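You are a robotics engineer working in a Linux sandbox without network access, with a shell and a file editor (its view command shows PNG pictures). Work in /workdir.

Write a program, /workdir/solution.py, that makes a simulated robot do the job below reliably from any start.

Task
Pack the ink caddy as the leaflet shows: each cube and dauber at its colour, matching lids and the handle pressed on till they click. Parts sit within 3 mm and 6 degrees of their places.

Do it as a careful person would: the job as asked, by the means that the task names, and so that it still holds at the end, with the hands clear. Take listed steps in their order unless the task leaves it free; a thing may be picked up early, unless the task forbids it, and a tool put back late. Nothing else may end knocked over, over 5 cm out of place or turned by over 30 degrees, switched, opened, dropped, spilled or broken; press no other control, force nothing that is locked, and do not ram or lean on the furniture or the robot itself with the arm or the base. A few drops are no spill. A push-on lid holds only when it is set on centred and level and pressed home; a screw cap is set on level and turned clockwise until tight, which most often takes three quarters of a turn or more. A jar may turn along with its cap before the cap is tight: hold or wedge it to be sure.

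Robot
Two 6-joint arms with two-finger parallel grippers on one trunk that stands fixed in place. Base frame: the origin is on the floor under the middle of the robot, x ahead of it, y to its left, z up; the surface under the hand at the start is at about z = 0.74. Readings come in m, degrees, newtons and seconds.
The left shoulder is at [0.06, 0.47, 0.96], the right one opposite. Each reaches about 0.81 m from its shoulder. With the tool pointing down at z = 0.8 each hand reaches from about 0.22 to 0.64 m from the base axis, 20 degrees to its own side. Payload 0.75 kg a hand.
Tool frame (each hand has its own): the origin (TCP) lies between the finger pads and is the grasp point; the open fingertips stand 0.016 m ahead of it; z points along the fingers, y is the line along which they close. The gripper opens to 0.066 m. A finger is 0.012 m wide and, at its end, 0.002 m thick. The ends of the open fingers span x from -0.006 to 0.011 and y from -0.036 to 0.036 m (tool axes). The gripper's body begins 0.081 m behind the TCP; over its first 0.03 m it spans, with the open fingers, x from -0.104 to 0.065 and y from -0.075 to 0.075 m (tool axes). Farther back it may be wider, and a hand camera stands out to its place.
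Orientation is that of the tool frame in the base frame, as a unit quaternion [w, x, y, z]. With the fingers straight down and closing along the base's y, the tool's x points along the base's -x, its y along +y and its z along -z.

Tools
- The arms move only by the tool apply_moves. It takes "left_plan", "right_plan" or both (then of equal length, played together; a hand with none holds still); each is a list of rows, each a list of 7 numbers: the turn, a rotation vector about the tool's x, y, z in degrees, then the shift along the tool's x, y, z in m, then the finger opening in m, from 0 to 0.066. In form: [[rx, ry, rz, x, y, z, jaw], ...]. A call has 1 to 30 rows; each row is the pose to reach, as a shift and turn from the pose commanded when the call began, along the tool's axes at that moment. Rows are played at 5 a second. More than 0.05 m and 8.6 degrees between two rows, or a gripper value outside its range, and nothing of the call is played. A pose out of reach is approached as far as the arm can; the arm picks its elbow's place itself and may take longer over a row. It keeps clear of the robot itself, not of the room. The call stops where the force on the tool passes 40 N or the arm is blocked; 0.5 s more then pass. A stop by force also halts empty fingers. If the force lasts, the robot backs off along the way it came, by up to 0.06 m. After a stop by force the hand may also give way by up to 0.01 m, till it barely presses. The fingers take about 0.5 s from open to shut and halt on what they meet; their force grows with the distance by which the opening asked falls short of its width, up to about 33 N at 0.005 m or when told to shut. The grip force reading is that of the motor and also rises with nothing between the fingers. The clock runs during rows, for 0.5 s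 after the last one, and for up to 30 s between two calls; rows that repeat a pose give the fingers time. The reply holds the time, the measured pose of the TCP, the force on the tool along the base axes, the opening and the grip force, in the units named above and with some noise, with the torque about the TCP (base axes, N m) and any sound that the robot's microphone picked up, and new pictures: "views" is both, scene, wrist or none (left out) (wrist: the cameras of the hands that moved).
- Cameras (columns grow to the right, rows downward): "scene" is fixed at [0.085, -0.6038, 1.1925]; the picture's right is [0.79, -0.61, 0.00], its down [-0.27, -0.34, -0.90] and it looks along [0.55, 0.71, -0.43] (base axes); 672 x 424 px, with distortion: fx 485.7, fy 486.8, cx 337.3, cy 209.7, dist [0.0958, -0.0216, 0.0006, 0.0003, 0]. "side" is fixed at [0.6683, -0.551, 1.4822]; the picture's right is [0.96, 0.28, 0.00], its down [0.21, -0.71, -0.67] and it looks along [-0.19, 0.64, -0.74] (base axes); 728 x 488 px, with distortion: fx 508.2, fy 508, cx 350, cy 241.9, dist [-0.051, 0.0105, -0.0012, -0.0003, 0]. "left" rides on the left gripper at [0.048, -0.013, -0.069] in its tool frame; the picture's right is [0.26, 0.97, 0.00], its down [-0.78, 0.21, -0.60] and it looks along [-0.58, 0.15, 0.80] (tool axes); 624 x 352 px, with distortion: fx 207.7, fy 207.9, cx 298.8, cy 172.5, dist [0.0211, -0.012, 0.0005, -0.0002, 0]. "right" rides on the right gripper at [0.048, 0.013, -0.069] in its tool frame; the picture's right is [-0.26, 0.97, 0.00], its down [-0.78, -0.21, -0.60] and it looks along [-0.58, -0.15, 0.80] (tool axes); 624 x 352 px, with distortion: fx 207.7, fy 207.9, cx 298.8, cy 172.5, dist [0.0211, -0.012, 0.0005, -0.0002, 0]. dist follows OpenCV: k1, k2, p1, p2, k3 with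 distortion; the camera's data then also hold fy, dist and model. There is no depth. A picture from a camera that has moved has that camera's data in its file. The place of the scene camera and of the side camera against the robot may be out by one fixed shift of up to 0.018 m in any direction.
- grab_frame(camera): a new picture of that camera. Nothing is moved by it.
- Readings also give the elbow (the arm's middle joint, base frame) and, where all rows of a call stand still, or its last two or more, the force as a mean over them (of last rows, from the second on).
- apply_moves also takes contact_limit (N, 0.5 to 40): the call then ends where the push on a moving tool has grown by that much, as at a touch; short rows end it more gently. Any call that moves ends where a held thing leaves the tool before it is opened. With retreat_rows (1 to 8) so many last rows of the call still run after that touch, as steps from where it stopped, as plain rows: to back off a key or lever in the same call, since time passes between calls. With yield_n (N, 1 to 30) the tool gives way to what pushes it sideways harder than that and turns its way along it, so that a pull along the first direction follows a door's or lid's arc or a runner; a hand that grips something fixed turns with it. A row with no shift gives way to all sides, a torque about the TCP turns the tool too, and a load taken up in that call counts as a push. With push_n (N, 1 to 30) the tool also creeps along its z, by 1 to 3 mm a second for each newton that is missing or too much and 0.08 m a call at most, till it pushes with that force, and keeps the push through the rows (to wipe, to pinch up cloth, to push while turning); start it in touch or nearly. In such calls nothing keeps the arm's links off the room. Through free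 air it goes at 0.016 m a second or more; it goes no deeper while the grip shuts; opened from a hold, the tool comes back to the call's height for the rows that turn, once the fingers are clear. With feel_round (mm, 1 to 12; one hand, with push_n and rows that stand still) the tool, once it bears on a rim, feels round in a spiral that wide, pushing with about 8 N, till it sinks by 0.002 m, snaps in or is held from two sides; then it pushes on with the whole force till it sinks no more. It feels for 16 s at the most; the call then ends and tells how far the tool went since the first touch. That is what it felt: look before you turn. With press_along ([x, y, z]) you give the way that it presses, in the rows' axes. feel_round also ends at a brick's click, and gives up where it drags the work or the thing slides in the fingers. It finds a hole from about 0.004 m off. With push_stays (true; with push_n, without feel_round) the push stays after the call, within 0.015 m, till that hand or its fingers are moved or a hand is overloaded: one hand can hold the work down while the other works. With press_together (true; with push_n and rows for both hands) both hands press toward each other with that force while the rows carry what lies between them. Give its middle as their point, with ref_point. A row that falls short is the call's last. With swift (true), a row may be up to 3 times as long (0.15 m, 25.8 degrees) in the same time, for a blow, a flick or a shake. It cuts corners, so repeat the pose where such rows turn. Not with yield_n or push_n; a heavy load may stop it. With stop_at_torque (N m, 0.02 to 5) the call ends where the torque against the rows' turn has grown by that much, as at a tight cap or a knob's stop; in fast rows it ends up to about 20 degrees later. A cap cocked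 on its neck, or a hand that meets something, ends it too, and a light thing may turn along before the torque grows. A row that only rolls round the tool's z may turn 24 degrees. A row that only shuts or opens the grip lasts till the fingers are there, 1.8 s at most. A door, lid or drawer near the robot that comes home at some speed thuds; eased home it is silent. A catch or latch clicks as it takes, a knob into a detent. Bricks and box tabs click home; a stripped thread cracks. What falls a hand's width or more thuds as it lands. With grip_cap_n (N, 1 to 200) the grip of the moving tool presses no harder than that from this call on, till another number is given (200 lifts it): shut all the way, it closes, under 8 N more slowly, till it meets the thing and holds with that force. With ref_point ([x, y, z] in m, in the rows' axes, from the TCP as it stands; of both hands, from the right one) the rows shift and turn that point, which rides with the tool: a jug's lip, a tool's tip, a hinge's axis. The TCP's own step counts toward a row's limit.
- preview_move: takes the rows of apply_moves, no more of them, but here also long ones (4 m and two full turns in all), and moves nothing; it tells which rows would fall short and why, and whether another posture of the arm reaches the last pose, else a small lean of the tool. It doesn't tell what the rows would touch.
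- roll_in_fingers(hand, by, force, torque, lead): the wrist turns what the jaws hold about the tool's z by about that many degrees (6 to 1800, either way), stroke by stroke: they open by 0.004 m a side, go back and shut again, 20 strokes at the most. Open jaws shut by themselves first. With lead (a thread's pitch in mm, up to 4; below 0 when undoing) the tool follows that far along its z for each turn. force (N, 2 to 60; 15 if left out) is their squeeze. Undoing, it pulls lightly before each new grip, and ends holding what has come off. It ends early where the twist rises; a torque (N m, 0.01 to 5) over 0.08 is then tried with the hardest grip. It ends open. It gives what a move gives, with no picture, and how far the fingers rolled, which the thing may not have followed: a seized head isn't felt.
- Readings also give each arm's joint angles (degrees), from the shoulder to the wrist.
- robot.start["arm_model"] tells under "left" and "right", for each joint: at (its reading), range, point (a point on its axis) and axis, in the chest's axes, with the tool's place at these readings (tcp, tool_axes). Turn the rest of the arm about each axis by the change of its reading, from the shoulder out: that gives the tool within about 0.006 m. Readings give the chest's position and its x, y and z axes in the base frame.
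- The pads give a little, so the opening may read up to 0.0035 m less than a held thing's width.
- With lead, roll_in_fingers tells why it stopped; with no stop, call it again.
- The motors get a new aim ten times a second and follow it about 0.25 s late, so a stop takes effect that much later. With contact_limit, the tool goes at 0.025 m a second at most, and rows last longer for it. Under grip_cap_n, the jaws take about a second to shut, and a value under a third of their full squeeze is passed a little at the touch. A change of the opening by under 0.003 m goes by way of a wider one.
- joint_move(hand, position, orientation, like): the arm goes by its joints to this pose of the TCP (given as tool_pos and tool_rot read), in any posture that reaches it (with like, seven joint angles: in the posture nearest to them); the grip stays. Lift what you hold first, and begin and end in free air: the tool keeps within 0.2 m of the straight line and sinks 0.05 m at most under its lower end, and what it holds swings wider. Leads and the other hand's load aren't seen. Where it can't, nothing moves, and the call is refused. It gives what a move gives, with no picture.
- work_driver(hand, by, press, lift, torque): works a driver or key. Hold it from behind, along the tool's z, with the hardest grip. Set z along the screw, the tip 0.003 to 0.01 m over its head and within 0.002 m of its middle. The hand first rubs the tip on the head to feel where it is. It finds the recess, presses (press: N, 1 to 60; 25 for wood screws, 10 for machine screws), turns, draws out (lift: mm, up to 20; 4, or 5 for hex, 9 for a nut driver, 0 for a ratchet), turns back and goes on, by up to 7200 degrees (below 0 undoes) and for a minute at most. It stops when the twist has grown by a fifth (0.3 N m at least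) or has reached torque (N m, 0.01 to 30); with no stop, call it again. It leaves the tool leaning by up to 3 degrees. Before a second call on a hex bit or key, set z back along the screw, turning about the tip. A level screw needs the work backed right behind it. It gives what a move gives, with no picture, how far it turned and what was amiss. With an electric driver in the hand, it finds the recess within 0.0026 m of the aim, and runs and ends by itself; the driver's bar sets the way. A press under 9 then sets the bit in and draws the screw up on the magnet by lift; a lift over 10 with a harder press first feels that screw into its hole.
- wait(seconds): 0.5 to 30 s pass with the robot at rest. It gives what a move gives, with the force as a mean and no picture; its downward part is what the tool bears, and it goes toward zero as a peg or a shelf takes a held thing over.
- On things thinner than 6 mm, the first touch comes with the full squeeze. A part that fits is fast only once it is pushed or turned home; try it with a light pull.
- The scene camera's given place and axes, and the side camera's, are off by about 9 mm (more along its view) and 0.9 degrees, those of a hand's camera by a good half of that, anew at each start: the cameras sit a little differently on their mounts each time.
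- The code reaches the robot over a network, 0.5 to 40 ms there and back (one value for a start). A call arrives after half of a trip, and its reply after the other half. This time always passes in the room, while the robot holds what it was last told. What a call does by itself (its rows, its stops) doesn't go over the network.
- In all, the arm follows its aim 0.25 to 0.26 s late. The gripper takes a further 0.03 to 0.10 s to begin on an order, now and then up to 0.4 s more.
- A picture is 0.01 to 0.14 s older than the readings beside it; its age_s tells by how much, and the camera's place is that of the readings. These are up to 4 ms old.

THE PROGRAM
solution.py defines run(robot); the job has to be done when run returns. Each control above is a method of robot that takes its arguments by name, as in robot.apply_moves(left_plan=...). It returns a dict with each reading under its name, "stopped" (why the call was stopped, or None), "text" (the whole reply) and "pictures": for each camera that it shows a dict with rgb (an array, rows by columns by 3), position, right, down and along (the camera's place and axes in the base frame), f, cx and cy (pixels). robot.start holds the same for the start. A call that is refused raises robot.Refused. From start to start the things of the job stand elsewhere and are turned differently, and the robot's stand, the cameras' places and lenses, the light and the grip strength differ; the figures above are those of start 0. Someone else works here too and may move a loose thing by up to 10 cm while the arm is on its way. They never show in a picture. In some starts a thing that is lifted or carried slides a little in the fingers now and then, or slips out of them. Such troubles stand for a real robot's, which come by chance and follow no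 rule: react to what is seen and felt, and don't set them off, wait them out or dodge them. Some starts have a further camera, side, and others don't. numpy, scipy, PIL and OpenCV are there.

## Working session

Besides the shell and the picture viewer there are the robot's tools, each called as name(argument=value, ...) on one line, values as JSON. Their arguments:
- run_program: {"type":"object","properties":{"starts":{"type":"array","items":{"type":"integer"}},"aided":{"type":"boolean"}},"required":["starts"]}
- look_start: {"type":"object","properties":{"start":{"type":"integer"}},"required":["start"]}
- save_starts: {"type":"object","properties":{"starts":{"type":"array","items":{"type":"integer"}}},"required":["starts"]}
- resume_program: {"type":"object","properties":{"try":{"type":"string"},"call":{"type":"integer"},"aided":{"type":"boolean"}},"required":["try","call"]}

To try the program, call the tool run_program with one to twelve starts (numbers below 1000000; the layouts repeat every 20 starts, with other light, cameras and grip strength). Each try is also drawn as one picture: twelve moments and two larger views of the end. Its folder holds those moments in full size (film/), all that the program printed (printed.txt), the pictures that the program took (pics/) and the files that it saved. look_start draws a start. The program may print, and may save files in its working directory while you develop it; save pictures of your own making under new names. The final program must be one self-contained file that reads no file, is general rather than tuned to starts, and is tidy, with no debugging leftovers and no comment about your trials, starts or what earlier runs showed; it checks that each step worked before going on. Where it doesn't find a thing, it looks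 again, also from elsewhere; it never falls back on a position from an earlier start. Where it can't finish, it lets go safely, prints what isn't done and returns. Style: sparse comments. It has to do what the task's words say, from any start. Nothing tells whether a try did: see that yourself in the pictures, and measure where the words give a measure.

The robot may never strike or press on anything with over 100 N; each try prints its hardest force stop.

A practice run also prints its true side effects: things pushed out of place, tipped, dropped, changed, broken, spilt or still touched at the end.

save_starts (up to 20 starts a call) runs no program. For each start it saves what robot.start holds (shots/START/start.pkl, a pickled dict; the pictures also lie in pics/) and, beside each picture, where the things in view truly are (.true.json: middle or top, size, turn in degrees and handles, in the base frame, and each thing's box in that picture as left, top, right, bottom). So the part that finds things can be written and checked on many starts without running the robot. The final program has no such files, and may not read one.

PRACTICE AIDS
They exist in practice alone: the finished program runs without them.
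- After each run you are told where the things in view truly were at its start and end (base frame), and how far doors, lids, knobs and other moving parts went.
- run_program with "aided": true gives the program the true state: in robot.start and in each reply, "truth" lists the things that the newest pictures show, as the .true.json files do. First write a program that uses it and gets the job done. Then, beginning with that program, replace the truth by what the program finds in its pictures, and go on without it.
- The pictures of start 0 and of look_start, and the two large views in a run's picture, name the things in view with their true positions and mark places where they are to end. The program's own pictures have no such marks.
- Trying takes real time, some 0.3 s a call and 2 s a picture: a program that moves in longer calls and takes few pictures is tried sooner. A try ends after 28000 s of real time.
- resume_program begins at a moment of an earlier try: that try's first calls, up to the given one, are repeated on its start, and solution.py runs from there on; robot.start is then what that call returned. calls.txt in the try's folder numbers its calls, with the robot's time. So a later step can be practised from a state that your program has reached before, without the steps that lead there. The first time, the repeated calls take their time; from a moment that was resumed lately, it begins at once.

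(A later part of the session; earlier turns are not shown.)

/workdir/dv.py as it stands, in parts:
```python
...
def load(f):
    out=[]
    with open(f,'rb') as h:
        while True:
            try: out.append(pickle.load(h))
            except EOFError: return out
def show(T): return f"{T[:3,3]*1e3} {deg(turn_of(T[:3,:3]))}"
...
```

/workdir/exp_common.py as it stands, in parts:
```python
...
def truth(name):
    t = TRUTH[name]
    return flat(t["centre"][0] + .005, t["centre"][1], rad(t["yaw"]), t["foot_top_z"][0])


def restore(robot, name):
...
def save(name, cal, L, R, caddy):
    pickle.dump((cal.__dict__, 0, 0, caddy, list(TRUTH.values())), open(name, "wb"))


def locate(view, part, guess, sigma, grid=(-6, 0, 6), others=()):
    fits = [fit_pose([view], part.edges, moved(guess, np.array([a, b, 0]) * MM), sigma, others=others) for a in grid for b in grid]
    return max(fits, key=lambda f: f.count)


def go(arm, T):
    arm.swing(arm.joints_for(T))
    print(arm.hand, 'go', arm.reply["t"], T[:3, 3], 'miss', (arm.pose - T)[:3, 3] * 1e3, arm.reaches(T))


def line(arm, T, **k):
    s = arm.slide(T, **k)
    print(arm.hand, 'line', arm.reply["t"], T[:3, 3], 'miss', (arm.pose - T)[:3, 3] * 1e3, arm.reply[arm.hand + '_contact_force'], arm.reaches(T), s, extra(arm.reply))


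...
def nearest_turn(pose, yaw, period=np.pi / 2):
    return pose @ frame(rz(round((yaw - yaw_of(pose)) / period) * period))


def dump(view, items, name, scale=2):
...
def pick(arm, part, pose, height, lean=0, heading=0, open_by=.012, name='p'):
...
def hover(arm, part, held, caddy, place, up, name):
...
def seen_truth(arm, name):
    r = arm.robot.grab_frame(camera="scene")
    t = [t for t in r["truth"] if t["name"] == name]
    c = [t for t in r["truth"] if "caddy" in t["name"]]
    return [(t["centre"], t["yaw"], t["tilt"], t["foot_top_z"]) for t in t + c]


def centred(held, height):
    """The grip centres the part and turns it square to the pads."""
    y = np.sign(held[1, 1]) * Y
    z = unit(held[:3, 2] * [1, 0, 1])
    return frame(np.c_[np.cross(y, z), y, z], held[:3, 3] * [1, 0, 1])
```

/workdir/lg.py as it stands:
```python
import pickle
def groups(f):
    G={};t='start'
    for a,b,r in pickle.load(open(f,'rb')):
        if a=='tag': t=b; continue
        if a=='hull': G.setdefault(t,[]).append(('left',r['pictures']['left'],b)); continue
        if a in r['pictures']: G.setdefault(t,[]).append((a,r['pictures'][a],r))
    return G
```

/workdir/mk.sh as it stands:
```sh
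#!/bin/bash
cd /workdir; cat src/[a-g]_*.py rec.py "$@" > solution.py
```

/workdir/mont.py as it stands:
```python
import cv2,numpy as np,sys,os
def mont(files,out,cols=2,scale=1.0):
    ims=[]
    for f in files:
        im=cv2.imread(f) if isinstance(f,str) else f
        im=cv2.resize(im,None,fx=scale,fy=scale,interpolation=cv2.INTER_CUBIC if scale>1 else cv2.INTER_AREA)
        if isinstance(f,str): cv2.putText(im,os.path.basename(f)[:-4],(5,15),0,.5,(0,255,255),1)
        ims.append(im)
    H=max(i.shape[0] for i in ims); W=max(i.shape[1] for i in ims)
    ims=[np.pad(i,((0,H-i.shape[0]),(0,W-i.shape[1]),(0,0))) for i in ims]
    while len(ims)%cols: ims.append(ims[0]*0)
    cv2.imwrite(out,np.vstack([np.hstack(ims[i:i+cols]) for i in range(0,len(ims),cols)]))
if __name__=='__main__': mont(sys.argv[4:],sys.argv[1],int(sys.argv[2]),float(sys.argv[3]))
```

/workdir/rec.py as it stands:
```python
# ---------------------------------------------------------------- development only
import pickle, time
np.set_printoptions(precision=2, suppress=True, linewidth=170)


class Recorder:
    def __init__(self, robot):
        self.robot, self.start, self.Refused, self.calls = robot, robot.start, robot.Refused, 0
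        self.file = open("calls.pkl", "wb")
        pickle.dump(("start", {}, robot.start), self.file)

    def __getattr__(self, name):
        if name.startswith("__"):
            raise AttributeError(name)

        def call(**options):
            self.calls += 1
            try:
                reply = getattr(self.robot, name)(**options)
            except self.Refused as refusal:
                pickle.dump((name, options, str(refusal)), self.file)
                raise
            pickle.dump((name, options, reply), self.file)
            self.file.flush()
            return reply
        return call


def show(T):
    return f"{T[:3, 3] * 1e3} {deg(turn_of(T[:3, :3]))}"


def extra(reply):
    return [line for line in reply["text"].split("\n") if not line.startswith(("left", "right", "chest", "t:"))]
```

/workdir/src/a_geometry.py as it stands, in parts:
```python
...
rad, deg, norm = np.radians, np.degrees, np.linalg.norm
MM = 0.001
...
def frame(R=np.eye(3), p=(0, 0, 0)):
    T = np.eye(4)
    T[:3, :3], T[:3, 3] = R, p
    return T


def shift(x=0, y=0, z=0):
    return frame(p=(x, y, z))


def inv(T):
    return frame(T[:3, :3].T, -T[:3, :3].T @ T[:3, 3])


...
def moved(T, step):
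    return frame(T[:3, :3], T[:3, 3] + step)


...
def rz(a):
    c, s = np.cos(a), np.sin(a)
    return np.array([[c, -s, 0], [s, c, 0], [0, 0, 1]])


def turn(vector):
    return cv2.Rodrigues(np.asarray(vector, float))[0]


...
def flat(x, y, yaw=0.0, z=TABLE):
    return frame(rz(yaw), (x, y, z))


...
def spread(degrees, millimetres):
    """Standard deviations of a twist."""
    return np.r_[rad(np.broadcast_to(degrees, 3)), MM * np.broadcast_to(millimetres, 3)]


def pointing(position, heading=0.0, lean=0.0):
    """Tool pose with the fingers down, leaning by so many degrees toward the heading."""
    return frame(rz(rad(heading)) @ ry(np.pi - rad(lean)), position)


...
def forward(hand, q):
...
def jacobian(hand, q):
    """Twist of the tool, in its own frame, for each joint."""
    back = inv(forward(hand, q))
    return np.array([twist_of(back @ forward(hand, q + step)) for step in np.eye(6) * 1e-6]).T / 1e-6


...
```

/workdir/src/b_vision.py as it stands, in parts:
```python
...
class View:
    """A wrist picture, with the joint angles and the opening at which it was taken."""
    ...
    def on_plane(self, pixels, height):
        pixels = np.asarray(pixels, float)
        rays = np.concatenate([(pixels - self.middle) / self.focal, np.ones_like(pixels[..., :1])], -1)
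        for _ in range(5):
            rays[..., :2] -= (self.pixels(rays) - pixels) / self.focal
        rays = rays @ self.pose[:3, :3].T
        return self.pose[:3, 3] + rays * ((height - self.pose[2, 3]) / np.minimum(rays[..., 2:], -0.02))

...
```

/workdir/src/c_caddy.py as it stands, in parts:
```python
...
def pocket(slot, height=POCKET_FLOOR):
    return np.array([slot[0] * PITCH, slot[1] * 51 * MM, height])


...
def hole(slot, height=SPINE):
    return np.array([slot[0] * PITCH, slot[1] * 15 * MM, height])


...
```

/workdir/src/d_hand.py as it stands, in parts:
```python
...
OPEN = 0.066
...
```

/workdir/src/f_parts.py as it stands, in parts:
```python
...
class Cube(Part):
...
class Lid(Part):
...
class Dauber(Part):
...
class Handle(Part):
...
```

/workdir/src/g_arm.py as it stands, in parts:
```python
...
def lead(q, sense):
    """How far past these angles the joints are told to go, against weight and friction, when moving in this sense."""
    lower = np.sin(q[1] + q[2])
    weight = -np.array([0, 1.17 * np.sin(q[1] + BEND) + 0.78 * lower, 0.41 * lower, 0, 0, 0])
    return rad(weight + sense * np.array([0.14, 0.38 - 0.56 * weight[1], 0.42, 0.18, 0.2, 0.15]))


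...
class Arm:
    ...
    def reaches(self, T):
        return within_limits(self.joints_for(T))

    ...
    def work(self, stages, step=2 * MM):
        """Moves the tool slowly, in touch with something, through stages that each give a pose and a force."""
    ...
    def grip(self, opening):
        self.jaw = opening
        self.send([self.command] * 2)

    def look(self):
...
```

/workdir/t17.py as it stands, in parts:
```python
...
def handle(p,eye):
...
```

resume_program(try="011_start0", call=27, aided=true)

```text
start 0: the program ran to its end; ended at 120 s after 33 calls; force stops 3, the hardest at 54 N; side effects: none; picture: runs/014_start0/film.png
truly, at the start (base frame, m): weighted ink caddy middle [0.518, 0.055, 0.756], turned -90.0 degrees; red ink cube middle [0.41, 0.31, 0.755], turned 129.0 degrees; red dauber middle [0.763, 0.341, 0.764], turned -71.0 degrees; orange ink cube middle [0.523, 0.382, 0.759], turned -88.0 degrees; orange dauber middle [0.59, 0.271, 0.773], turned -88.0 degrees; yellow ink cube middle [0.454, 0.207, 0.759], turned -1.0 degrees; yellow dauber middle [0.588, 0.351, 0.773], turned -88.0 degrees; green ink cube middle [0.493, 0.267, 0.759], turned -20.0 degrees; green dauber middle [0.643, 0.206, 0.753], turned 134.0 degrees; blue ink cube middle [0.524, 0.33, 0.759], turned -88.0 degrees; blue dauber middle [0.604, 0.504, 0.764], turned 123.0 degrees; purple ink cube middle [0.408, 0.457, 0.756], turned 43.0 degrees; purple dauber middle [0.639, 0.35, 0.748], turned -84.0 degrees; red lid middle [0.515, -0.271, 0.754], turned 75.0 degrees; orange lid middle [0.428, -0.295, 0.752], turned -80.0 degrees; yellow lid middle [0.578, -0.083, 0.752], turned -153.0 degrees
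truly, at the end (base frame, m): weighted ink caddy middle [0.35, 0.028, 0.756], turned -89.0 degrees; red ink cube middle [0.41, 0.31, 0.755], turned 129.0 degrees; red dauber middle [0.763, 0.341, 0.764], turned -71.0 degrees; orange ink cube middle [0.523, 0.382, 0.759], turned -88.0 degrees; orange dauber middle [0.59, 0.271, 0.773], turned -88.0 degrees; yellow ink cube middle [0.454, 0.207, 0.759], turned -1.0 degrees; yellow dauber middle [0.588, 0.351, 0.773], turned -88.0 degrees; green ink cube middle [0.493, 0.267, 0.759], turned -20.0 degrees; green dauber middle [0.643, 0.206, 0.753], turned 134.0 degrees; blue ink cube middle [0.524, 0.33, 0.759], turned -88.0 degrees; blue dauber middle [0.604, 0.504, 0.764], turned 123.0 degrees; purple ink cube middle [0.408, 0.457, 0.756], turned 43.0 degrees; purple dauber middle [0.639, 0.35, 0.748], turned -84.0 degrees; red lid middle [0.515, -0.271, 0.754], turned 75.0 degrees; orange lid middle [0.428, -0.295, 0.752], turned -80.0 degrees; yellow lid middle [0.578, -0.083, 0.752], turned -153.0 degrees
gs are from after the stop); the commanded pose is now the measured one
(0, 0, -20) [0.4, 4.5, 15.2] [-0.05, 0.09, -0.17] [-61.47 -15.47  23.53] [0.41 1.95 0.15 0.63 0.35 0.5 ] None
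(0, 0, -10) [-5.8, 12.1, 7.5] [-0.05, -0.04, -0.26] [-61.41 -15.56  23.56] [ 0.4   0.87 -0.4   0.39 -0.42  0.51] None
(0, 0, 0) [-8.2, 15.1, 1.9] [0.05, 0.02, -0.13] [-60.86 -15.39  23.71] [ 0.36 -0.2  -0.99  0.31 -1.    0.33] None
left line 93.6 [0.34 0.08 0.83] miss [ 1.94 -2.97 10.06] [-0.6, 2.0, -4.3] True None ['stops so far: 1, the hardest at 44 N']
left go 97.9 [0.37 0.03 0.83] miss [ 0.85 -2.01  4.12] True
left line 99.5 [0.37 0.03 0.79] miss [ 1.58 -0.75  2.75] [2.2, -2.1, 2.9] True None ['stops so far: 1, the hardest at 44 N']
left line 100.4 [0.37 0.03 0.79] miss [-0.17 -0.19  0.18] [-5.6, 5.2, 1.8] True None ['stops so far: 1, the hardest at 44 N']
(0, 0, -5) [-8.8, 11.5, 14.5] [-0.04, -0.07, 0.06] [ 0.74 15.06 30.61] [-0.01  1.91 -0.28 -0.39 -0.32  0.21] None
(0, 0, -10) [-7.7, 11.5, 18.5] [-0.09, -0.06, 0.04] [ 0.79 15.19 30.61] [-0.    2.46  0.13 -0.61 -0.22  0.21] None
(0, 0, -20) [-4.3, 5.3, 25.6] [-0.2, -0.11, 0.07] [ 0.52 15.05 30.54] [ 0.07  3.59  0.84 -1.23 -0.1   0.24] None
(0, 0, -28) [0.7, 1.9, 34.0] [-0.03, 0.0, 0.02] [-1.01 15.88 29.68] [ 0.29  4.49  1.25 -1.83  0.13  0.52] None
(10, 0, -25) [-3.5, 4.5, 4.4] [-0.02, -0.14, 0.08] [-0.92 15.88 29.57] [0. 0. 0. 0. 0. 0.] stopped in row 4 (left hand): the force on the tool passed its limit at 54 N (the readings are from after the stop); the commanded pose is now the measured one
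(-10, 0, -25) [17.2, -3.2, 25.2] [0.03, -0.04, 0.01] [-2.16  9.94 27.71] [ 2.27  4.27  1.79 -1.06  1.95  0.43] None
(0, 10, -25) [3.8, -12.9, 29.9] [0.17, 0.36, -0.13] [-2.16 11.   27.65] [-1.02  4.34  1.78 -2.19  0.38 -0.23] None
(0, -10, -25) [0.0, 1.1, 0.2] [0.01, 0.02, -0.06] [-1.74 11.97 27.81] [0. 0. 0. 0. 0. 0.] stopped in row 6 (left hand): the force on the tool passed its limit at 48 N (the readings are from after the stop); the commanded pose is now the measured one
(0, 0, -20) [-5.7, 11.5, 27.7] [0.2, 0.05, 0.19] [-1.56 12.9  27.74] [ 0.29  3.42  0.76 -0.67 -0.47 -0.7 ] None
(0, 0, -10) [-5.8, 11.0, 20.2] [0.35, 0.19, -0.02] [-1.56 12.96 27.63] [ 0.26  2.25  0.08 -0.04 -0.7  -1.12] None
(0, 0, 0) [-7.4, 13.9, 8.0] [0.26, 0.23, -0.08] [-1.54 13.94 27.43] [ 0.25  1.04 -0.52  0.71 -0.87 -0.8 ] None
left line 120.1 [0.37 0.03 0.83] miss [-0.04 -0.33  1.95] [-1.3, 0.1, -3.0] True None ['stops so far: 3, the hardest at 54 N']
```

```bash
cd /workdir; cat runs/014_start0/printed.txt
```

```text
left go 71.7 [0.34 0.08 0.83] miss [ 0.48  1.12 -0.4 ] True
left line 73.0 [0.34 0.08 0.79] miss [0.25 0.05 0.27] [0.9, -1.1, 2.3] True None []
left line 73.9 [0.34 0.08 0.79] miss [-0.49 -0.19 -0.19] [-2.1, 4.7, 1.3] True None []
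(0, 0, -5) [2.5, -2.2, 9.7] [0.09, 0.14, 0.04] [-56.16 -14.83  27.07] [0.2  0.63 0.22 0.01 0.09 0.1 ] None
(0, 0, -10) [1.1, 0.4, 15.6] [-0.12, 0.03, -0.06] [-56.39 -14.51  26.63] [ 0.19  1.09  0.57  0.32  0.39 -0.19] None
(0, 0, -20) [6.1, -7.3, 23.5] [-0.08, 0.21, 0.13] [-56.6  -14.44  26.69] [ 0.26  2.15  1.23  0.3   0.97 -0.08] None
(0, 0, -28) [10.1, -12.8, 28.5] [-0.09, 0.18, 0.14] [-56.74 -14.71  26.59] [ 0.25  2.99  1.72  0.41  1.44 -0.29] None
(10, 0, -25) [-4.2, -7.1, 24.1] [0.12, 0.17, 0.18] [-58.51 -13.49  24.82] [-1.15  2.29  0.92 -0.88  0.36  0.01] None
(-10, 0, -25) [24.7, -14.4, 24.1] [-0.29, 0.02, 0.15] [-58.74 -13.81  25.03] [2.2  2.75 2.   1.22 2.21 0.06] None
(0, 10, -25) [10.9, -26.5, 24.4] [-0.48, 0.09, 0.11] [-63.   -16.28  25.04] [-0.95  3.02  2.31  0.38  2.88 -0.73] None
(0, -10, -25) [-1.8, 2.5, 1.9] [-0.05, -0.14, -0.05] [-61.44 -15.48  23.49] [0. 0. 0. 0. 0. 0.] stopped in row 7 (left hand): the force on the tool passed its limit at 44 N (the readings are from after the stop); the commanded pose is now the measured one
(0, 0, -20) [0.4, 4.5, 15.2] [-0.05, 0.09, -0.17] [-61.47 -15.47  23.53] [0.41 1.95 0.15 0.63 0.35 0.5 ] None
(0, 0, -10) [-5.8, 12.1, 7.5] [-0.05, -0.04, -0.26] [-61.41 -15.56  23.56] [ 0.4   0.87 -0.4   0.39 -0.42  0.51] None
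(0, 0, 0) [-8.2, 15.1, 1.9] [0.05, 0.02, -0.13] [-60.86 -15.39  23.71] [ 0.36 -0.2  -0.99  0.31 -1.    0.33] None
left line 93.6 [0.34 0.08 0.83] miss [ 1.94 -2.97 10.06] [-0.6, 2.0, -4.3] True None ['stops so far: 1, the hardest at 44 N']
left go 97.9 [0.37 0.03 0.83] miss [ 0.85 -2.01  4.12] True
left line 99.5 [0.37 0.03 0.79] miss [ 1.58 -0.75  2.75] [2.2, -2.1, 2.9] True None ['stops so far: 1, the hardest at 44 N']
left line 100.4 [0.37 0.03 0.79] miss [-0.17 -0.19  0.18] [-5.6, 5.2, 1.8] True None ['stops so far: 1, the hardest at 44 N']
(0, 0, -5) [-8.8, 11.5, 14.5] [-0.04, -0.07, 0.06] [ 0.74 15.06 30.61] [-0.01  1.91 -0.28 -0.39 -0.32  0.21] None
(0, 0, -10) [-7.7, 11.5, 18.5] [-0.09, -0.06, 0.04] [ 0.79 15.19 30.61] [-0.    2.46  0.13 -0.61 -0.22  0.21] None
(0, 0, -20) [-4.3, 5.3, 25.6] [-0.2, -0.11, 0.07] [ 0.52 15.05 30.54] [ 0.07  3.59  0.84 -1.23 -0.1   0.24] None
(0, 0, -28) [0.7, 1.9, 34.0] [-0.03, 0.0, 0.02] [-1.01 15.88 29.68] [ 0.29  4.49  1.25 -1.83  0.13  0.52] None
(10, 0, -25) [-3.5, 4.5, 4.4] [-0.02, -0.14, 0.08] [-0.92 15.88 29.57] [0. 0. 0. 0. 0. 0.] stopped in row 4 (left hand): the force on the tool passed its limit at 54 N (the readings are from after the stop); the commanded pose is now the measured one
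(-10, 0, -25) [17.2, -3.2, 25.2] [0.03, -0.04, 0.01] [-2.16  9.94 27.71] [ 2.27  4.27  1.79 -1.06  1.95  0.43] None
(0, 10, -25) [3.8, -12.9, 29.9] [0.17, 0.36, -0.13] [-2.16 11.   27.65] [-1.02  4.34  1.78 -2.19  0.38 -0.23] None
(0, -10, -25) [0.0, 1.1, 0.2] [0.01, 0.02, -0.06] [-1.74 11.97 27.81] [0. 0. 0. 0. 0. 0.] stopped in row 6 (left hand): the force on the tool passed its limit at 48 N (the readings are from after the stop); the commanded pose is now the measured one
(0, 0, -20) [-5.7, 11.5, 27.7] [0.2, 0.05, 0.19] [-1.56 12.9  27.74] [ 0.29  3.42  0.76 -0.67 -0.47 -0.7 ] None
(0, 0, -10) [-5.8, 11.0, 20.2] [0.35, 0.19, -0.02] [-1.56 12.96 27.63] [ 0.26  2.25  0.08 -0.04 -0.7  -1.12] None
(0, 0, 0) [-7.4, 13.9, 8.0] [0.26, 0.23, -0.08] [-1.54 13.94 27.43] [ 0.25  1.04 -0.52  0.71 -0.87 -0.8 ] None
left line 120.1 [0.37 0.03 0.83] miss [-0.04 -0.33  1.95] [-1.3, 0.1, -3.0] True None ['stops so far: 3, the hardest at 54 N']
```

```bash
cd /workdir; cat > t26.py <<'EOF'
from dv import *
D=[d for d in pickle.load(open('runs/014_start0/stiff.pkl','rb')) if abs(d[1]-d[0]).max()>0]
q=np.array([d[0] for d in D]); dq=np.array([d[1]-d[0]-lead(d[0],0) for d in D])
tau=[]
for d in D:
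    T=forward('left',d[0]); J=jacobian('left',d[0]); R=T[:3,:3]
    tau.append(-J.T@np.r_[R.T@d[3],R.T@d[2]])
tau=np.array(tau)
for j in range(6):
    A=np.c_[dq[:,j],np.ones(len(D))]; c,*_=np.linalg.lstsq(A,tau[:,j],rcond=None); print(j,c,np.std(tau[:,j]-A@c),np.std(tau[:,j]))
print(np.c_[deg(dq),tau])
EOF
python t26.py
```

```text
0 [160.47  -0.05] 0.25174041496411265 2.3424326923367618
1 [226.31  -5.15] 3.0265092057129186 6.036220323425927
2 [421.54  -1.95] 1.147345647179674 6.860146790651584
3 [69.82  0.17] 0.3649344121863882 1.1336509102898435
4 [148.76  -0.37] 0.6658247548484444 2.7936099480113272
5 [ 9.74 -0.04] 0.09911990473708766 0.1276614609544575
[[ 0.2   2.03  0.52  0.01  0.09  0.1   0.42  5.08  3.68  0.33  0.79 -0.03]
 [ 0.19  2.48  0.87  0.32  0.39 -0.19  0.48  7.62  4.32  0.48  0.69  0.02]
 [ 0.26  3.54  1.53  0.3   0.97 -0.08  0.53 12.93  9.92  0.67  2.59 -0.17]
 [ 0.25  4.39  2.02  0.41  1.44 -0.29  0.6  16.55 13.95  1.01  4.05 -0.18]
 [-1.15  3.68  1.22 -0.88  0.36  0.01 -3.43 12.06  7.7  -0.35  1.76 -0.16]
 [ 2.2   4.14  2.3   1.22  2.21  0.06  5.87 16.31 16.57  2.39  5.28 -0.22]
 [-0.95  4.42  2.61  0.38  2.88 -0.73 -2.92 17.04 17.95  0.46  6.8  -0.23]
 [ 0.41  3.35  0.45  0.63  0.35  0.5   1.22  6.57  2.5   0.62 -0.25  0.14]
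 [ 0.4   2.26 -0.1   0.39 -0.42  0.51  0.8   1.21 -3.3   0.21 -2.25  0.24]
 [ 0.36  1.19 -0.69  0.31 -1.    0.33  0.82 -2.26 -6.39 -0.16 -3.28  0.14]
 [-0.01  3.45  0.04 -0.39 -0.32  0.21 -0.39  5.17 -1.03 -0.06 -2.14 -0.02]
 [-0.    4.    0.45 -0.61 -0.22  0.21  0.08  7.46  0.42 -0.27 -1.87  0.  ]
 [ 0.07  5.14  1.16 -1.23 -0.1   0.24 -0.24 12.58  5.07 -1.24 -0.62  0.01]
 [ 0.29  6.03  1.56 -1.83  0.13  0.52  0.9  17.87  9.39 -1.83  0.47 -0.01]
 [ 2.27  5.81  2.1  -1.06  1.95  0.43  6.65 15.82 12.2  -1.04  3.71  0.  ]
 [-1.02  5.88  2.1  -2.19  0.38 -0.23 -2.29 17.6  12.49 -3.04  1.56 -0.06]
 [ 0.29  4.96  1.08 -0.67 -0.47 -0.7   1.11 12.18  3.13 -0.71 -1.56 -0.21]
 [ 0.26  3.79  0.39 -0.04 -0.7  -1.12  0.71  8.07  0.92 -0.2  -1.9  -0.11]
 [ 0.25  2.59 -0.2   0.71 -0.87 -0.8   0.82  1.07 -3.68  0.72 -2.6  -0.06]]
```

```bash
cd /workdir; cat >> t26.py <<'EOF'
print('----')
for mode in ('ls6','first3','full'):
    A=[];b=[]
    for d,e in zip(D,dq):
        T=forward('left',d[0]); J=jacobian('left',d[0]); R=T[:3,:3]; Jv=R@J[3:]
        if mode=='ls6': G=np.linalg.pinv(Jv.T)
        elif mode=='first3': G=np.c_[np.linalg.inv(Jv[:,:3].T),np.zeros((3,3))]
        else: G=R@np.linalg.inv(J.T)[3:]
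        A.append(np.c_[-G*e,-G[:,1:3]]); b.append(d[2])
    A=np.vstack(A); b=np.concatenate(b); c,*_=np.linalg.lstsq(A,b,rcond=None); print(mode,c,np.std(b-A@c))
EOF
python t26.py | tail -4
```

```text
----
ls6 [159.63 212.87 426.28  18.88  11.36  -0.    -4.15  -1.56] 3.3459783575804383
first3 [158.18 195.   307.36   0.     0.     0.    -2.83   0.23] 3.9258471301637607
full [147.02 150.8  228.01  -4.19 -12.53 -26.63  -1.12   0.46] 2.2732962191411317
```

```bash
cd /workdir; sed -i 's/STIFFNESS = .*/STIFFNESS = np.array([155, 265, 260, 70, 40, 10])/' src/g_arm.py
cat > exp6.py <<'EOF'


def run(robot):
    robot = Recorder(robot)
    cal, L, R, caddy = restore(robot, "/workdir/state1.pkl")
    caddy = nearest_turn(caddy, -np.pi / 2, np.pi)
    colour, slot = "green", (-1, -1)
    part = Cube(colour)
    held = centred(pick(L, part, truth(colour + " ink cube"), .010, lean=15, name=colour), .01)
    place = frame(rz(np.pi / 2), pocket(slot))
    go(L, caddy @ shift(0, 0, .05) @ place @ inv(held)); line(L, caddy @ shift(0, 0, .02) @ place @ inv(held))
    _, caddy = hover(L, part, held, caddy, place, .02, colour + '3')
    for corner in (np.array([-1, 1, 0]), np.array([1, -1, 0])):
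      for off in [(1.5, 1.5), (-1.5, 1.5), (1.5, -1.5), (-1.5, -1.5), (0, 0)]:
        def pose(along, up, tilt):
            pivot = corner * .0165
            return caddy @ place @ shift(off[0] * MM, off[1] * MM, 0) @ shift(*(pivot + corner * along * MM + Z * up * MM)) @ frame(turn(np.cross(Z, corner) * rad(tilt))) @ shift(*-pivot) @ inv(held)
        rep = lambda tag: print(tag, L.reply['t'], show(inv(caddy @ place) @ L.pose @ held), L.reply['left_contact_force'], extra(L.reply))
        side = (caddy @ place)[:3, :3] @ corner
        line(L, pose(-2, 10, 5))
        L.work([(pose(-2, 3, 5), -5 * Z)]); rep('dip')
        L.work([(pose(1.5, 3, 5), 3 * side - 6 * Z)]); rep('wall')
        L.work([(pose(1.5, 0, 0), 3 * side - 6 * Z)]); rep('level')
        L.work([(pose(0, 0, 0), -10 * Z)]); rep('home')
        print(off, seen_truth(L, colour + " ink cube"))
        if corner[0] < 0 or off != (0, 0): line(L, pose(0, 15, 0))
    L.work([(L.pose, 0 * Z)]); rep('unload')
    L.grip(.042)
    line(L, moved(L.pose, .05 * Z))
    v = L.look(); dump(v, [(part.edges, caddy @ place)], colour + '6')
    L.jaw = OPEN
    go(L, pointing((.33, .4, .98)))
    part = Lid(colour)
    held = centred(pick(R, part, flat(.452, -.109, rad(-78), .749), .003, lean=20, name='lid'), .01)
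    place = frame(rz(np.pi / 2), pocket(slot, .0272))
    go(R, caddy @ shift(0, 0, .05) @ place @ inv(held)); line(R, caddy @ shift(0, 0, .012) @ place @ inv(held))
    _, caddy = hover(R, part, held, caddy, place, .02, 'lid3')
    save("/workdir/state2.pkl", cal, L, R, caddy); print('calls', robot.calls); pickle.dump((held, R.__dict__ | {'robot': 0, 'calibration': 0}), open('/workdir/held2.pkl', 'wb'))
    rep = lambda tag: print(tag, R.reply['t'], show(inv(caddy @ place) @ R.pose @ held), R.reply['right_contact_force'], extra(R.reply), seen_truth(R, "green lid"))
    line(R, caddy @ shift(0, 0, .008) @ place @ inv(held))
    for F in (3, 8, 14, 20, 26, 0):
        R.work([(caddy @ place @ inv(held), -F * Z)]); rep(F)
    R.grip(.042)
    line(R, moved(R.pose, .05 * Z))
    v = R.look(); dump(v, [(part.edges, caddy @ place)], 'lid6'); rep('end')
EOF
./mk.sh exp_common.py exp6.py; python -c "import solution"
```

```text
(no output)
```

resume_program(try="011_start0", call=27, aided=true)

```text
start 0: the program ran to its end; ended at 209 s after 113 calls; force stops 0; side effects: none; picture: runs/015_start0/film.png
truly, at the start (base frame, m): weighted ink caddy middle [0.518, 0.055, 0.756], turned -90.0 degrees; red ink cube middle [0.41, 0.31, 0.755], turned 129.0 degrees; red dauber middle [0.763, 0.341, 0.764], turned -71.0 degrees; orange ink cube middle [0.523, 0.382, 0.759], turned -88.0 degrees; orange dauber middle [0.59, 0.271, 0.773], turned -88.0 degrees; yellow ink cube middle [0.454, 0.207, 0.759], turned -1.0 degrees; yellow dauber middle [0.588, 0.351, 0.773], turned -88.0 degrees; green ink cube middle [0.493, 0.267, 0.759], turned -20.0 degrees; green dauber middle [0.643, 0.206, 0.753], turned 134.0 degrees; blue ink cube middle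 [0.524, 0.33, 0.759], turned -88.0 degrees; blue dauber middle [0.604, 0.504, 0.764], turned 123.0 degrees; purple ink cube middle [0.408, 0.457, 0.756], turned 43.0 degrees; purple dauber middle [0.639, 0.35, 0.748], turned -84.0 degrees; red lid middle [0.515, -0.271, 0.754], turned 75.0 degrees; orange lid middle [0.428, -0.295, 0.752], turned -80.0 degrees; yellow lid middle [0.578, -0.083, 0.752], turned -153.0 degrees
truly, at the end (base frame, m): weighted ink caddy middle [0.35, 0.028, 0.756], turned -90.0 degrees; red ink cube middle [0.41, 0.31, 0.755], turned 129.0 degrees; orange ink cube middle [0.523, 0.382, 0.759], turned -88.0 degrees; orange dauber middle [0.59, 0.271, 0.773], turned -88.0 degrees; yellow ink cube middle [0.454, 0.207, 0.759], turned -1.0 degrees; yellow dauber middle [0.588, 0.351, 0.773], turned -88.0 degrees; green ink cube middle [0.3, 0.084, 0.764], turned 0.0 degrees; green dauber middle [0.643, 0.206, 0.753], turned 134.0 degrees; blue ink cube middle [0.524, 0.33, 0.759], turned -88.0 degrees; blue dauber middle [0.604, 0.504, 0.764], turned 123.0 degrees; purple ink cube middle [0.408, 0.457, 0.755], turned 42.0 degrees; purple dauber middle [0.639, 0.35, 0.748], turned -84.0 degrees; red lid middle [0.515, -0.271, 0.754], turned 75.0 degrees; orange lid middle [0.428, -0.295, 0.752], turned -80.0 degrees; yellow lid middle [0.578, -0.083, 0.752], turned -153.0 degrees; green lid middle [0.3, 0.084, 0.774], turned -90.0 degrees
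 line 174.2 [0.31 0.08 0.83] miss [ 0.76 -0.12  0.34] [0.4, 0.3, -3.4] True None []
left go 179.7 [0.33 0.4  0.98] miss [ 0.97  0.24 -0.13] True
right go 184.7 [ 0.47 -0.11  0.82] miss [0.87 0.04 0.83] True
green lid [ 452.89 -108.97  749.66] [-0.15 -0.17 13.39] 0.8813735797516985 44.068678987584924
right line 186.3 [ 0.45 -0.11  0.79] miss [-0.86 -0.3   0.27] [1.0, 0.0, 2.5] True None []
green lid [ 452.34 -108.36  749.39] [-0.23  0.02 13.55] 0.8603976987421927 43.01988493710964
right line 187.8 [ 0.45 -0.11  0.77] miss [-0.02  0.41 -0.21] [-4.1, -4.1, 3.7] True None []
width 0.0318 33.0 held [ 6.04 -2.11 18.45] [   0.25 -159.6    -0.65]
right line 190.7 [ 0.45 -0.11  0.83] miss [-0.85  0.82  0.72] [0.2, 0.1, -4.2] True None []
right go 194.1 [0.3  0.08 0.84] miss [ 0.87 -0.07 -0.57] True
right line 195.4 [0.3  0.08 0.8 ] miss [-0.07 -0.21 -0.15] [-0.2, 1.8, 2.1] True None []
held [ 4.01 -0.08 18.07] [  -0.44 -160.01   -0.49] 0.7742545734746626 27.873164645087854 caddy [356.45  29.43 741.25] [ -0.28  -0.1  -88.66] 0.8928327060117124 154.46005814002623
   in place [ 2.46 -3.85 11.81] [-0.28 -0.91  0.38]
calls 96
right line 196.8 [0.3  0.08 0.8 ] miss [-0.7   0.13 -0.06] [-3.6, -13.1, 1.2] True None []
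3 198.5 [-0.55  1.71  1.24] [ 0.39  0.15 -0.09] [-0.4, -1.0, 6.6] [] [([0.3, 0.085, 0.775], -90.0, 0, [0.769, 0.78]), ([0.35, 0.028, 0.756], -90.0, 0, [0.74, 0.772])]
8 199.9 [-1.05  1.4   0.02] [0.19 0.03 0.04] [-5.1, -12.7, 9.4] ['heard: snap'] [([0.3, 0.085, 0.773], -90.0, 1, [0.768, 0.779]), ([0.35, 0.028, 0.756], -90.0, 0, [0.74, 0.772])]
14 201.3 [-0.94  1.32 -0.09] [ 0.2  -0.    0.07] [1.1, 3.6, 19.5] [] [([0.3, 0.085, 0.773], -90.0, 1, [0.767, 0.779]), ([0.35, 0.028, 0.756], -90.0, 0, [0.74, 0.772])]
20 202.7 [-0.92  1.19 -0.23] [ 0.08 -0.25  0.2 ] [-1.0, -0.6, 25.1] [] [([0.3, 0.085, 0.773], -90.0, 1, [0.767, 0.779]), ([0.35, 0.028, 0.756], -90.0, 0, [0.74, 0.772])]
26 204.0 [-1.03  1.13 -0.15] [ 0.12 -0.2   0.07] [-1.0, -4.3, 25.5] [] [([0.3, 0.084, 0.773], -90.0, 0, [0.767, 0.779]), ([0.35, 0.028, 0.756], -90.0, 0, [0.74, 0.772])]
0 206.2 [-1.    1.45  0.12] [-0.09  0.    0.02] [-2.6, -4.1, 3.4] [] [([0.3, 0.085, 0.774], -90.0, 1, [0.768, 0.779]), ([0.35, 0.028, 0.756], -90.0, 0, [0.74, 0.772])]
right line 209.0 [0.3  0.09 0.84] miss [0.29 1.14 1.79] [0.0, -0.5, -3.4] True None []
end 209.0 [-0.54  3.24 51.86] [ 0.44 -0.08  0.07] [0.0, -0.5, -3.4] [] [([0.3, 0.084, 0.774], -90.0, 0, [0.768, 0.779]), ([0.35, 0.028, 0.756], -90.0, 0, [0.74, 0.772])]
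```

```bash
cd /workdir; cat runs/015_start0/printed.txt | cut -c1-220
```

```text
left go 69.0 [0.52 0.27 0.83] miss [-0.19  1.19 -0.34] True
green cube [496.76 267.95 750.69] [  0.15   0.24 -18.42] 0.8808335148800448 50.20751034816255
left line 70.6 [0.5  0.27 0.8 ] miss [ 0.42 -0.13  0.11] [1.8, -1.0, 2.1] True None []
green cube [496.33 268.24 750.09] [  0.22   0.15 -18.66] 0.8123937036803662 42.24447259137904
left line 72.0 [0.5  0.27 0.78] miss [0.35 0.08 0.44] [2.4, -0.4, 1.8] True None []
width 0.0318 33.5 held [ 6.45  0.13 25.73] [   0.35 -164.79    0.42]
left line 74.9 [0.5  0.27 0.84] miss [-1.48 -0.62 -0.16] [-1.1, 1.4, -4.1] True None []
left go 78.6 [0.3  0.08 0.83] miss [ 0.49 -0.76 -0.44] True
left line 80.0 [0.3  0.08 0.8 ] miss [0.13 0.1  0.34] [0.8, -2.2, 2.5] True None []
held [ 5.34  0.35 25.24] [  -0.04 -166.69    0.38] 0.38123242576158617 15.630529456225032 caddy [357.78  26.29 740.3 ] [  0.23  -0.25 -88.44] 0.8666880792101486 131.73658803994257
   in place [ 1.07 -1.89 21.09] [ 0.26 -1.72  0.11]
left line 81.8 [0.31 0.08 0.79] miss [-0.35 -0.39  0.5 ] [1.2, -5.5, -3.1] True None []
dip 83.5 [0.91 0.15 2.44] [-4.69 -4.66  0.16] [-4.2, 5.5, 4.3] []
wall 85.1 [-1.66  2.79  4.88] [-4.72 -5.03 -0.07] [7.3, -13.7, -3.3] []
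level 87.0 [-1.99  3.96  0.31] [ 0.47  0.24 -0.21] [-0.1, -0.8, 7.2] []
home 88.4 [-1.63  3.67 -0.27] [0.74 0.48 0.15] [-4.0, 5.1, 15.1] []
(1.5, 1.5) [([0.299, 0.085, 0.764], 1.0, 0, [0.754, 0.774]), ([0.35, 0.029, 0.756], -90.0, 0, [0.74, 0.772])]
left line 89.6 [0.31 0.08 0.8 ] miss [-0.57 -0.79 -0.29] [-0.6, 0.9, -3.7] True None []
left line 90.9 [0.3  0.08 0.79] miss [ 0.55 -0.47  0.32] [4.1, -6.6, -3.4] True None []
dip 92.7 [-0.79  2.82  2.38] [-4.27 -4.91 -0.13] [0.9, -2.9, 8.5] []
wall 94.2 [-2.78  4.95  4.26] [-4.65 -5.25  0.09] [10.1, -12.7, -5.0] []
level 96.2 [-3.82  6.15  0.04] [ 0.87 -0.24  0.09] [0.5, 1.0, 7.9] []
home 97.5 [-3.45  5.64 -0.3 ] [0.81 0.29 0.32] [-6.3, 9.2, 17.1] []
(-1.5, 1.5) [([0.297, 0.087, 0.764], 1.0, 0, [0.754, 0.774]), ([0.348, 0.031, 0.756], -90.0, 0, [0.74, 0.772])]
left line 98.7 [0.3  0.08 0.8 ] miss [ 0.62  1.21 -0.22] [-0.8, 1.7, -4.5] True None []
left line 100.0 [0.31 0.08 0.79] miss [ 0.02 -1.14  0.13] [2.0, -6.5, -2.3] True None []
dip 101.8 [ 2.28 -1.84  5.81] [-4.84 -5.05 -0.07] [-1.4, 0.9, 13.9] []
wall 103.3 [-3.37  5.8   4.06] [-4.42 -4.7   0.47] [3.9, -5.3, -0.6] []
level 105.3 [-3.58  5.83 -0.44] [1.26 0.43 0.2 ] [-3.0, 3.7, 12.9] []
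home 106.7 [-2.73  4.82 -0.69] [1.14 0.63 0.33] [-8.9, 11.4, 19.7] []
(1.5, -1.5) [([0.297, 0.086, 0.764], 1.0, 0, [0.754, 0.774]), ([0.348, 0.031, 0.756], -90.0, 0, [0.74, 0.772])]
left line 107.9 [0.31 0.08 0.8 ] miss [-0.11  0.91 -0.26] [-0.7, 1.3, -4.1] True None []
left line 109.2 [0.3  0.08 0.79] miss [ 0.02 -0.02 -0.55] [2.7, -7.1, -3.2] True None []
dip 111.0 [-0.13 -1.14  5.54] [-4.54 -5.14 -0.07] [-2.0, 1.4, 13.0] []
wall 112.6 [-3.56  4.33  4.81] [-4.34 -5.04  0.31] [7.0, -7.2, -1.4] []
level 114.5 [-4.03  6.22 -0.58] [1.21 0.5  0.12] [-0.5, 6.5, 10.4] []
home 115.9 [-3.4   5.02 -0.68] [1.27 0.7  0.46] [-7.3, 14.1, 17.1] []
(-1.5, -1.5) [([0.297, 0.086, 0.764], 1.0, 0, [0.754, 0.774]), ([0.348, 0.031, 0.756], -90.0, 0, [0.74, 0.772])]
left line 117.1 [0.3  0.08 0.8 ] miss [1.36 0.27 0.72] [0.4, 0.3, -3.6] True None []
left line 118.4 [0.3  0.08 0.79] miss [-0.85 -0.67  0.79] [2.8, -6.4, -2.1] True None []
dip 120.2 [0.63 0.05 5.46] [-4.92 -5.09  0.  ] [-2.1, 2.1, 13.5] []
wall 121.7 [-3.9   5.99  3.5 ] [-4.44 -4.83  0.21] [5.6, -9.2, -0.7] []
level 123.7 [-4.07  6.35 -0.5 ] [ 0.76  0.03 -0.04] [-1.4, 4.6, 10.9] []
home 125.0 [-3.52  5.58 -0.68] [0.95 0.39 0.3 ] [-7.7, 10.0, 18.0] []
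(0, 0) [([0.296, 0.087, 0.764], 1.0, 0, [0.754, 0.774]), ([0.348, 0.031, 0.756], -90.0, 0, [0.74, 0.772])]
left line 126.2 [0.3  0.08 0.8 ] miss [ 0.61 -0.63  1.71] [1.7, -3.7, -2.6] True None []
left line 127.5 [0.31 0.08 0.79] miss [-1.35  0.67 -2.59] [-2.9, 6.6, 0.6] True None []
dip 129.1 [-1.85  4.11  7.17] [5.19 5.3  0.05] [-8.3, 9.4, 12.6] []
wall 130.6 [-1.81  3.71  5.21] [ 5.75  5.72 -0.02] [-17.2, 22.6, 17.6] []
level 132.6 [ 3.67 -5.22  4.49] [-1.34 -0.37 -0.23] [0.5, -3.1, 5.3] []
home 133.9 [ 2.68 -2.04  4.46] [-1.18 -0.61 -0.04] [3.4, -7.6, 5.8] []
(1.5, 1.5) [([0.302, 0.08, 0.77], 0.0, 5, [0.758, 0.782]), ([0.349, 0.03, 0.756], -90.0, 0, [0.74, 0.772])]
left line 135.1 [0.31 0.08 0.8 ] miss [-0.52  0.27  0.25] [-0.9, 2.0, -4.6] True None []
left line 136.5 [0.3  0.08 0.79] miss [ 0.09  0.88 -1.91] [-3.6, 7.7, 1.5] True None []
dip 138.0 [-3.72  5.7   1.49] [5.5  5.14 0.1 ] [-1.4, 5.6, 2.1] []
wall 139.6 [-2.38  4.52 -0.26] [5.9  5.68 0.04] [-10.8, 17.1, 6.8] []
level 141.5 [-0.88  2.75 -2.11] [0.46 0.36 0.  ] [-2.4, 1.0, 2.8] []
home 142.9 [-1.08  3.28 -1.87] [ 0.23  0.06 -0.08] [4.2, -7.1, 1.3] []
(-1.5, 1.5) [([0.298, 0.085, 0.764], 0.0, 1, [0.754, 0.774]), ([0.349, 0.03, 0.756], -90.0, 0, [0.74, 0.772])]
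left line 144.0 [0.3  0.08 0.8 ] miss [0.7  0.08 0.65] [-0.9, 2.2, -3.9] True None []
left line 145.4 [0.31 0.08 0.79] miss [-0.58 -0.21 -0.4 ] [-4.5, 7.2, 0.5] True None []
dip 147.1 [-0.82  0.72  5.94] [ 5.2   5.05 -0.11] [-1.6, -0.6, 11.7] []
wall 148.7 [ 3.9  -5.05  5.59] [ 4.39  4.83 -0.05] [-5.9, 7.7, 7.1] []
level 150.7 [ 4.8  -8.65  4.01] [-1.26 -0.33 -0.17] [0.9, -6.0, 1.4] []
home 152.0 [ 2.65 -3.64  3.97] [-0.9  -0.31 -0.18] [4.6, -7.8, 5.2] []
(1.5, -1.5) [([0.302, 0.078, 0.77], 0.0, 2, [0.759, 0.781]), ([0.349, 0.029, 0.756], -90.0, 0, [0.74, 0.772])]
left line 153.2 [0.31 0.08 0.8 ] miss [-0.05  0.17  0.94] [0.1, 2.4, -3.8] True None []
left line 154.5 [0.3  0.08 0.79] miss [-0.4   0.3  -0.65] [-2.9, 6.9, 1.5] True None []
dip 156.2 [-2.04 -0.63  5.82] [4.91 4.96 0.  ] [-4.5, 6.9, 8.1] []
wall 157.8 [ 2.69 -6.73  5.72] [4.44 4.67 0.01] [-4.1, 7.9, 5.9] []
level 159.7 [ 4.64 -8.74  4.37] [-1.3  -0.66 -0.08] [2.7, -5.5, 1.2] []
home 161.1 [ 0.29 -2.8   4.07] [-0.65 -0.5   0.02] [2.9, -3.7, 5.4] []
(-1.5, -1.5) [([0.3, 0.079, 0.77], 0.0, 2, [0.759, 0.781]), ([0.349, 0.029, 0.756], -90.0, 0, [0.74, 0.772])]
left line 162.3 [0.3  0.08 0.8 ] miss [ 0.37 -0.71  1.08] [-0.9, 1.6, -4.8] True None []
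left line 163.6 [0.3  0.08 0.79] miss [ 0.03 -0.   -1.35] [-4.2, 6.8, 1.1] True None []
dip 165.2 [-2.16  4.5   0.93] [5.29 5.21 0.13] [-0.7, -0.8, 2.2] []
wall 166.7 [-1.19  3.35  0.38] [5.87 5.8  0.05] [-11.3, 19.0, 7.5] []
level 168.7 [ 0.55  1.32 -2.13] [0.21 0.24 0.1 ] [-3.5, 0.2, 2.7] []
home 170.0 [-0.59  2.12 -1.75] [ 0.09  0.08 -0.04] [3.4, -5.0, -1.0] []
(0, 0) [([0.299, 0.084, 0.764], 0.0, 1, [0.754, 0.774]), ([0.35, 0.028, 0.756], -90.0, 0, [0.74, 0.772])]
unload 171.6 [ 0.16  2.42 -1.26] [ 0.12 -0.08 -0.09] [2.0, -5.6, -2.6] []
left line 174.2 [0.31 0.08 0.83] miss [ 0.76 -0.12  0.34] [0.4, 0.3, -3.4] True None []
left go 179.7 [0.33 0.4  0.98] miss [ 0.97  0.24 -0.13] True
right go 184.7 [ 0.47 -0.11  0.82] miss [0.87 0.04 0.83] True
green lid [ 452.89 -108.97  749.66] [-0.15 -0.17 13.39] 0.8813735797516985 44.068678987584924
right line 186.3 [ 0.45 -0.11  0.79] miss [-0.86 -0.3   0.27] [1.0, 0.0, 2.5] True None []
green lid [ 452.34 -108.36  749.39] [-0.23  0.02 13.55] 0.8603976987421927 43.01988493710964
right line 187.8 [ 0.45 -0.11  0.77] miss [-0.02  0.41 -0.21] [-4.1, -4.1, 3.7] True None []
width 0.0318 33.0 held [ 6.04 -2.11 18.45] [   0.25 -159.6    -0.65]
right line 190.7 [ 0.45 -0.11  0.83] miss [-0.85  0.82  0.72] [0.2, 0.1, -4.2] True None []
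right go 194.1 [0.3  0.08 0.84] miss [ 0.87 -0.07 -0.57] True
right line 195.4 [0.3  0.08 0.8 ] miss [-0.07 -0.21 -0.15] [-0.2, 1.8, 2.1] True None []
held [ 4.01 -0.08 18.07] [  -0.44 -160.01   -0.49] 0.7742545734746626 27.873164645087854 caddy [356.45  29.43 741.25] [ -0.28  -0.1  -88.66] 0.8928327060117124 154.46005814002623
   in place [ 2.46 -3.85 11.81] [-0.28 -0.91  0.38]
calls 96
right line 196.8 [0.3  0.08 0.8 ] miss [-0.7   0.13 -0.06] [-3.6, -13.1, 1.2] True None []
3 198.5 [-0.55  1.71  1.24] [ 0.39  0.15 -0.09] [-0.4, -1.0, 6.6] [] [([0.3, 0.085, 0.775], -90.0, 0, [0.769, 0.78]), ([0.35, 0.028, 0.756], -90.0, 0, [0.74, 0.772])]
8 199.9 [-1.05  1.4   0.02] [0.19 0.03 0.04] [-5.1, -12.7, 9.4] ['heard: snap'] [([0.3, 0.085, 0.773], -90.0, 1, [0.768, 0.779]), ([0.35, 0.028, 0.756], -90.0, 0, [0.74, 0.772])]
14 201.3 [-0.94  1.32 -0.09] [ 0.2  -0.    0.07] [1.1, 3.6, 19.5] [] [([0.3, 0.085, 0.773], -90.0, 1, [0.767, 0.779]), ([0.35, 0.028, 0.756], -90.0, 0, [0.74, 0.772])]
20 202.7 [-0.92  1.19 -0.23] [ 0.08 -0.25  0.2 ] [-1.0, -0.6, 25.1] [] [([0.3, 0.085, 0.773], -90.0, 1, [0.767, 0.779]), ([0.35, 0.028, 0.756], -90.0, 0, [0.74, 0.772])]
26 204.0 [-1.03  1.13 -0.15] [ 0.12 -0.2   0.07] [-1.0, -4.3, 25.5] [] [([0.3, 0.084, 0.773], -90.0, 0, [0.767, 0.779]), ([0.35, 0.028, 0.756], -90.0, 0, [0.74, 0.772])]
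0 206.2 [-1.    1.45  0.12] [-0.09  0.    0.02] [-2.6, -4.1, 3.4] [] [([0.3, 0.085, 0.774], -90.0, 1, [0.768, 0.779]), ([0.35, 0.028, 0.756], -90.0, 0, [0.74, 0.772])]
right line 209.0 [0.3  0.09 0.84] miss [0.29 1.14 1.79] [0.0, -0.5, -3.4] True None []
end 209.0 [-0.54  3.24 51.86] [ 0.44 -0.08  0.07] [0.0, -0.5, -3.4] [] [([0.3, 0.084, 0.774], -90.0, 0, [0.768, 0.779]), ([0.35, 0.028, 0.756], -90.0, 0, [0.74, 0.772])]
```

```bash
cd /workdir
cat > t27.py <<'EOF'
from dv import *
s=pickle.load(open('shots/0/start.pkl','rb')); p=s['pictures']['side']
v=View(p,'left',None,0); v.pose=frame(np.c_[p['right'],p['down'],p['along']],p['position'])
print(v.on_plane([[374,350],[340,455],[367,322]],.757)*1e3)
EOF
python t27.py
cat > exp7.py <<'EOF'


def run(robot):
    robot = Recorder(robot)
    cal, L, R, caddy = restore(robot, "/workdir/state1.pkl")
    caddy = nearest_turn(caddy, -np.pi / 2, np.pi)
    colour, slot = "orange", (0, 1)
    part = Dauber(colour)
    held = pick(L, part, flat(.595, .271, 0, .749), .030, lean=15, name=colour, open_by=.02)
    held = centred(held, 0)
    place = frame(rz(np.pi / 2), hole(slot))
    go(L, caddy @ shift(0, 0, .05) @ place @ inv(held)); line(L, caddy @ shift(0, 0, .01) @ place @ inv(held))
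    _, caddy = hover(L, part, held, caddy, place, .02, colour + '3')
    rep = lambda tag: print(tag, L.reply['t'], show(inv(caddy @ place) @ L.pose @ held), L.reply['left_contact_force'], extra(L.reply))
    for off in [(0, 0), (1.5, 0), (0, 1.5), (-1.5, 0), (0, -1.5), (0, 0)]:
        pose = lambda up: caddy @ place @ shift(off[0] * MM, off[1] * MM, up * MM) @ inv(held)
        line(L, pose(5)); rep('over')
        L.work([(pose(-5), 0 * Z)]); rep('in')
        print(off, seen_truth(L, colour + " dauber"))
        if off == (0, 0):
            for z in (-9, -13, -17, -21):
                if L.reply['left_contact_force'][2] > 12: break
                L.work([(pose(z), 0 * Z)]); rep(z)
            print(off, seen_truth(L, colour + " dauber"))
        if robot.calls < 45: line(L, pose(10))
        else: break
    L.work([(L.pose, 0 * Z)])
    L.grip(.03)
    line(L, moved(L.pose, .05 * Z))
    v = L.look(); dump(v, [(part.edges, caddy @ place @ shift(0, 0, -.012))], colour + '6')
    L.jaw = OPEN
    for k, (p, h, l) in enumerate([((.36, .08, .82), -60, 40), ((.33, .06, .80), -30, 45), ((.40, .05, .84), -30, 0)]):
        go(L, pointing(p, h, l)); dump(L.look(), [], f'd{k}')
    go(L, pointing((.33, .4, .98)))
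    part = Handle()
    go(R, pointing((.55, -.2, .9), 0, 25)); v = R.look()
    f = max([locate(v, part, flat(.6, -.215, rad(a), .749), spread([1, 1, 5], [10, 10, 2]), (-16, -8, 0, 8, 16)) for a in (75, 82, 90, 98, 105)], key=lambda f: f.count)
    print(show(f.pose), f.share, f.count); dump(v, [(part.edges, f.pose)], 'h0')
    save("/workdir/state2.pkl", cal, L, R, caddy); pickle.dump(f.pose, open('/workdir/handle.pkl', 'wb'))
    for k, (d, h, l) in enumerate([((0, 0, .12), 70, 15), ((0, -.03, .1), 90, 0), ((0, .02, .11), -90, 0)]):
        T = pointing(f.pose[:3, 3] + d, h, l)
        if not R.reaches(T): print('no', k); continue
        go(R, T); v = R.look()
        g = locate(v, part, f.pose, spread([1, 1, 3], [4, 4, 2]), (-4, 0, 4)); print(show(g.pose), g.share, g.count); dump(v, [(part.edges, g.pose)], f'h{k + 1}')
    print(robot.calls)
EOF
./mk.sh exp_common.py exp7.py; python -c "import solution"
```

```text
[[ 587.23 -136.05  757.  ]
 [ 583.79 -312.36  757.  ]
 [ 562.38  -87.34  757.  ]]
```

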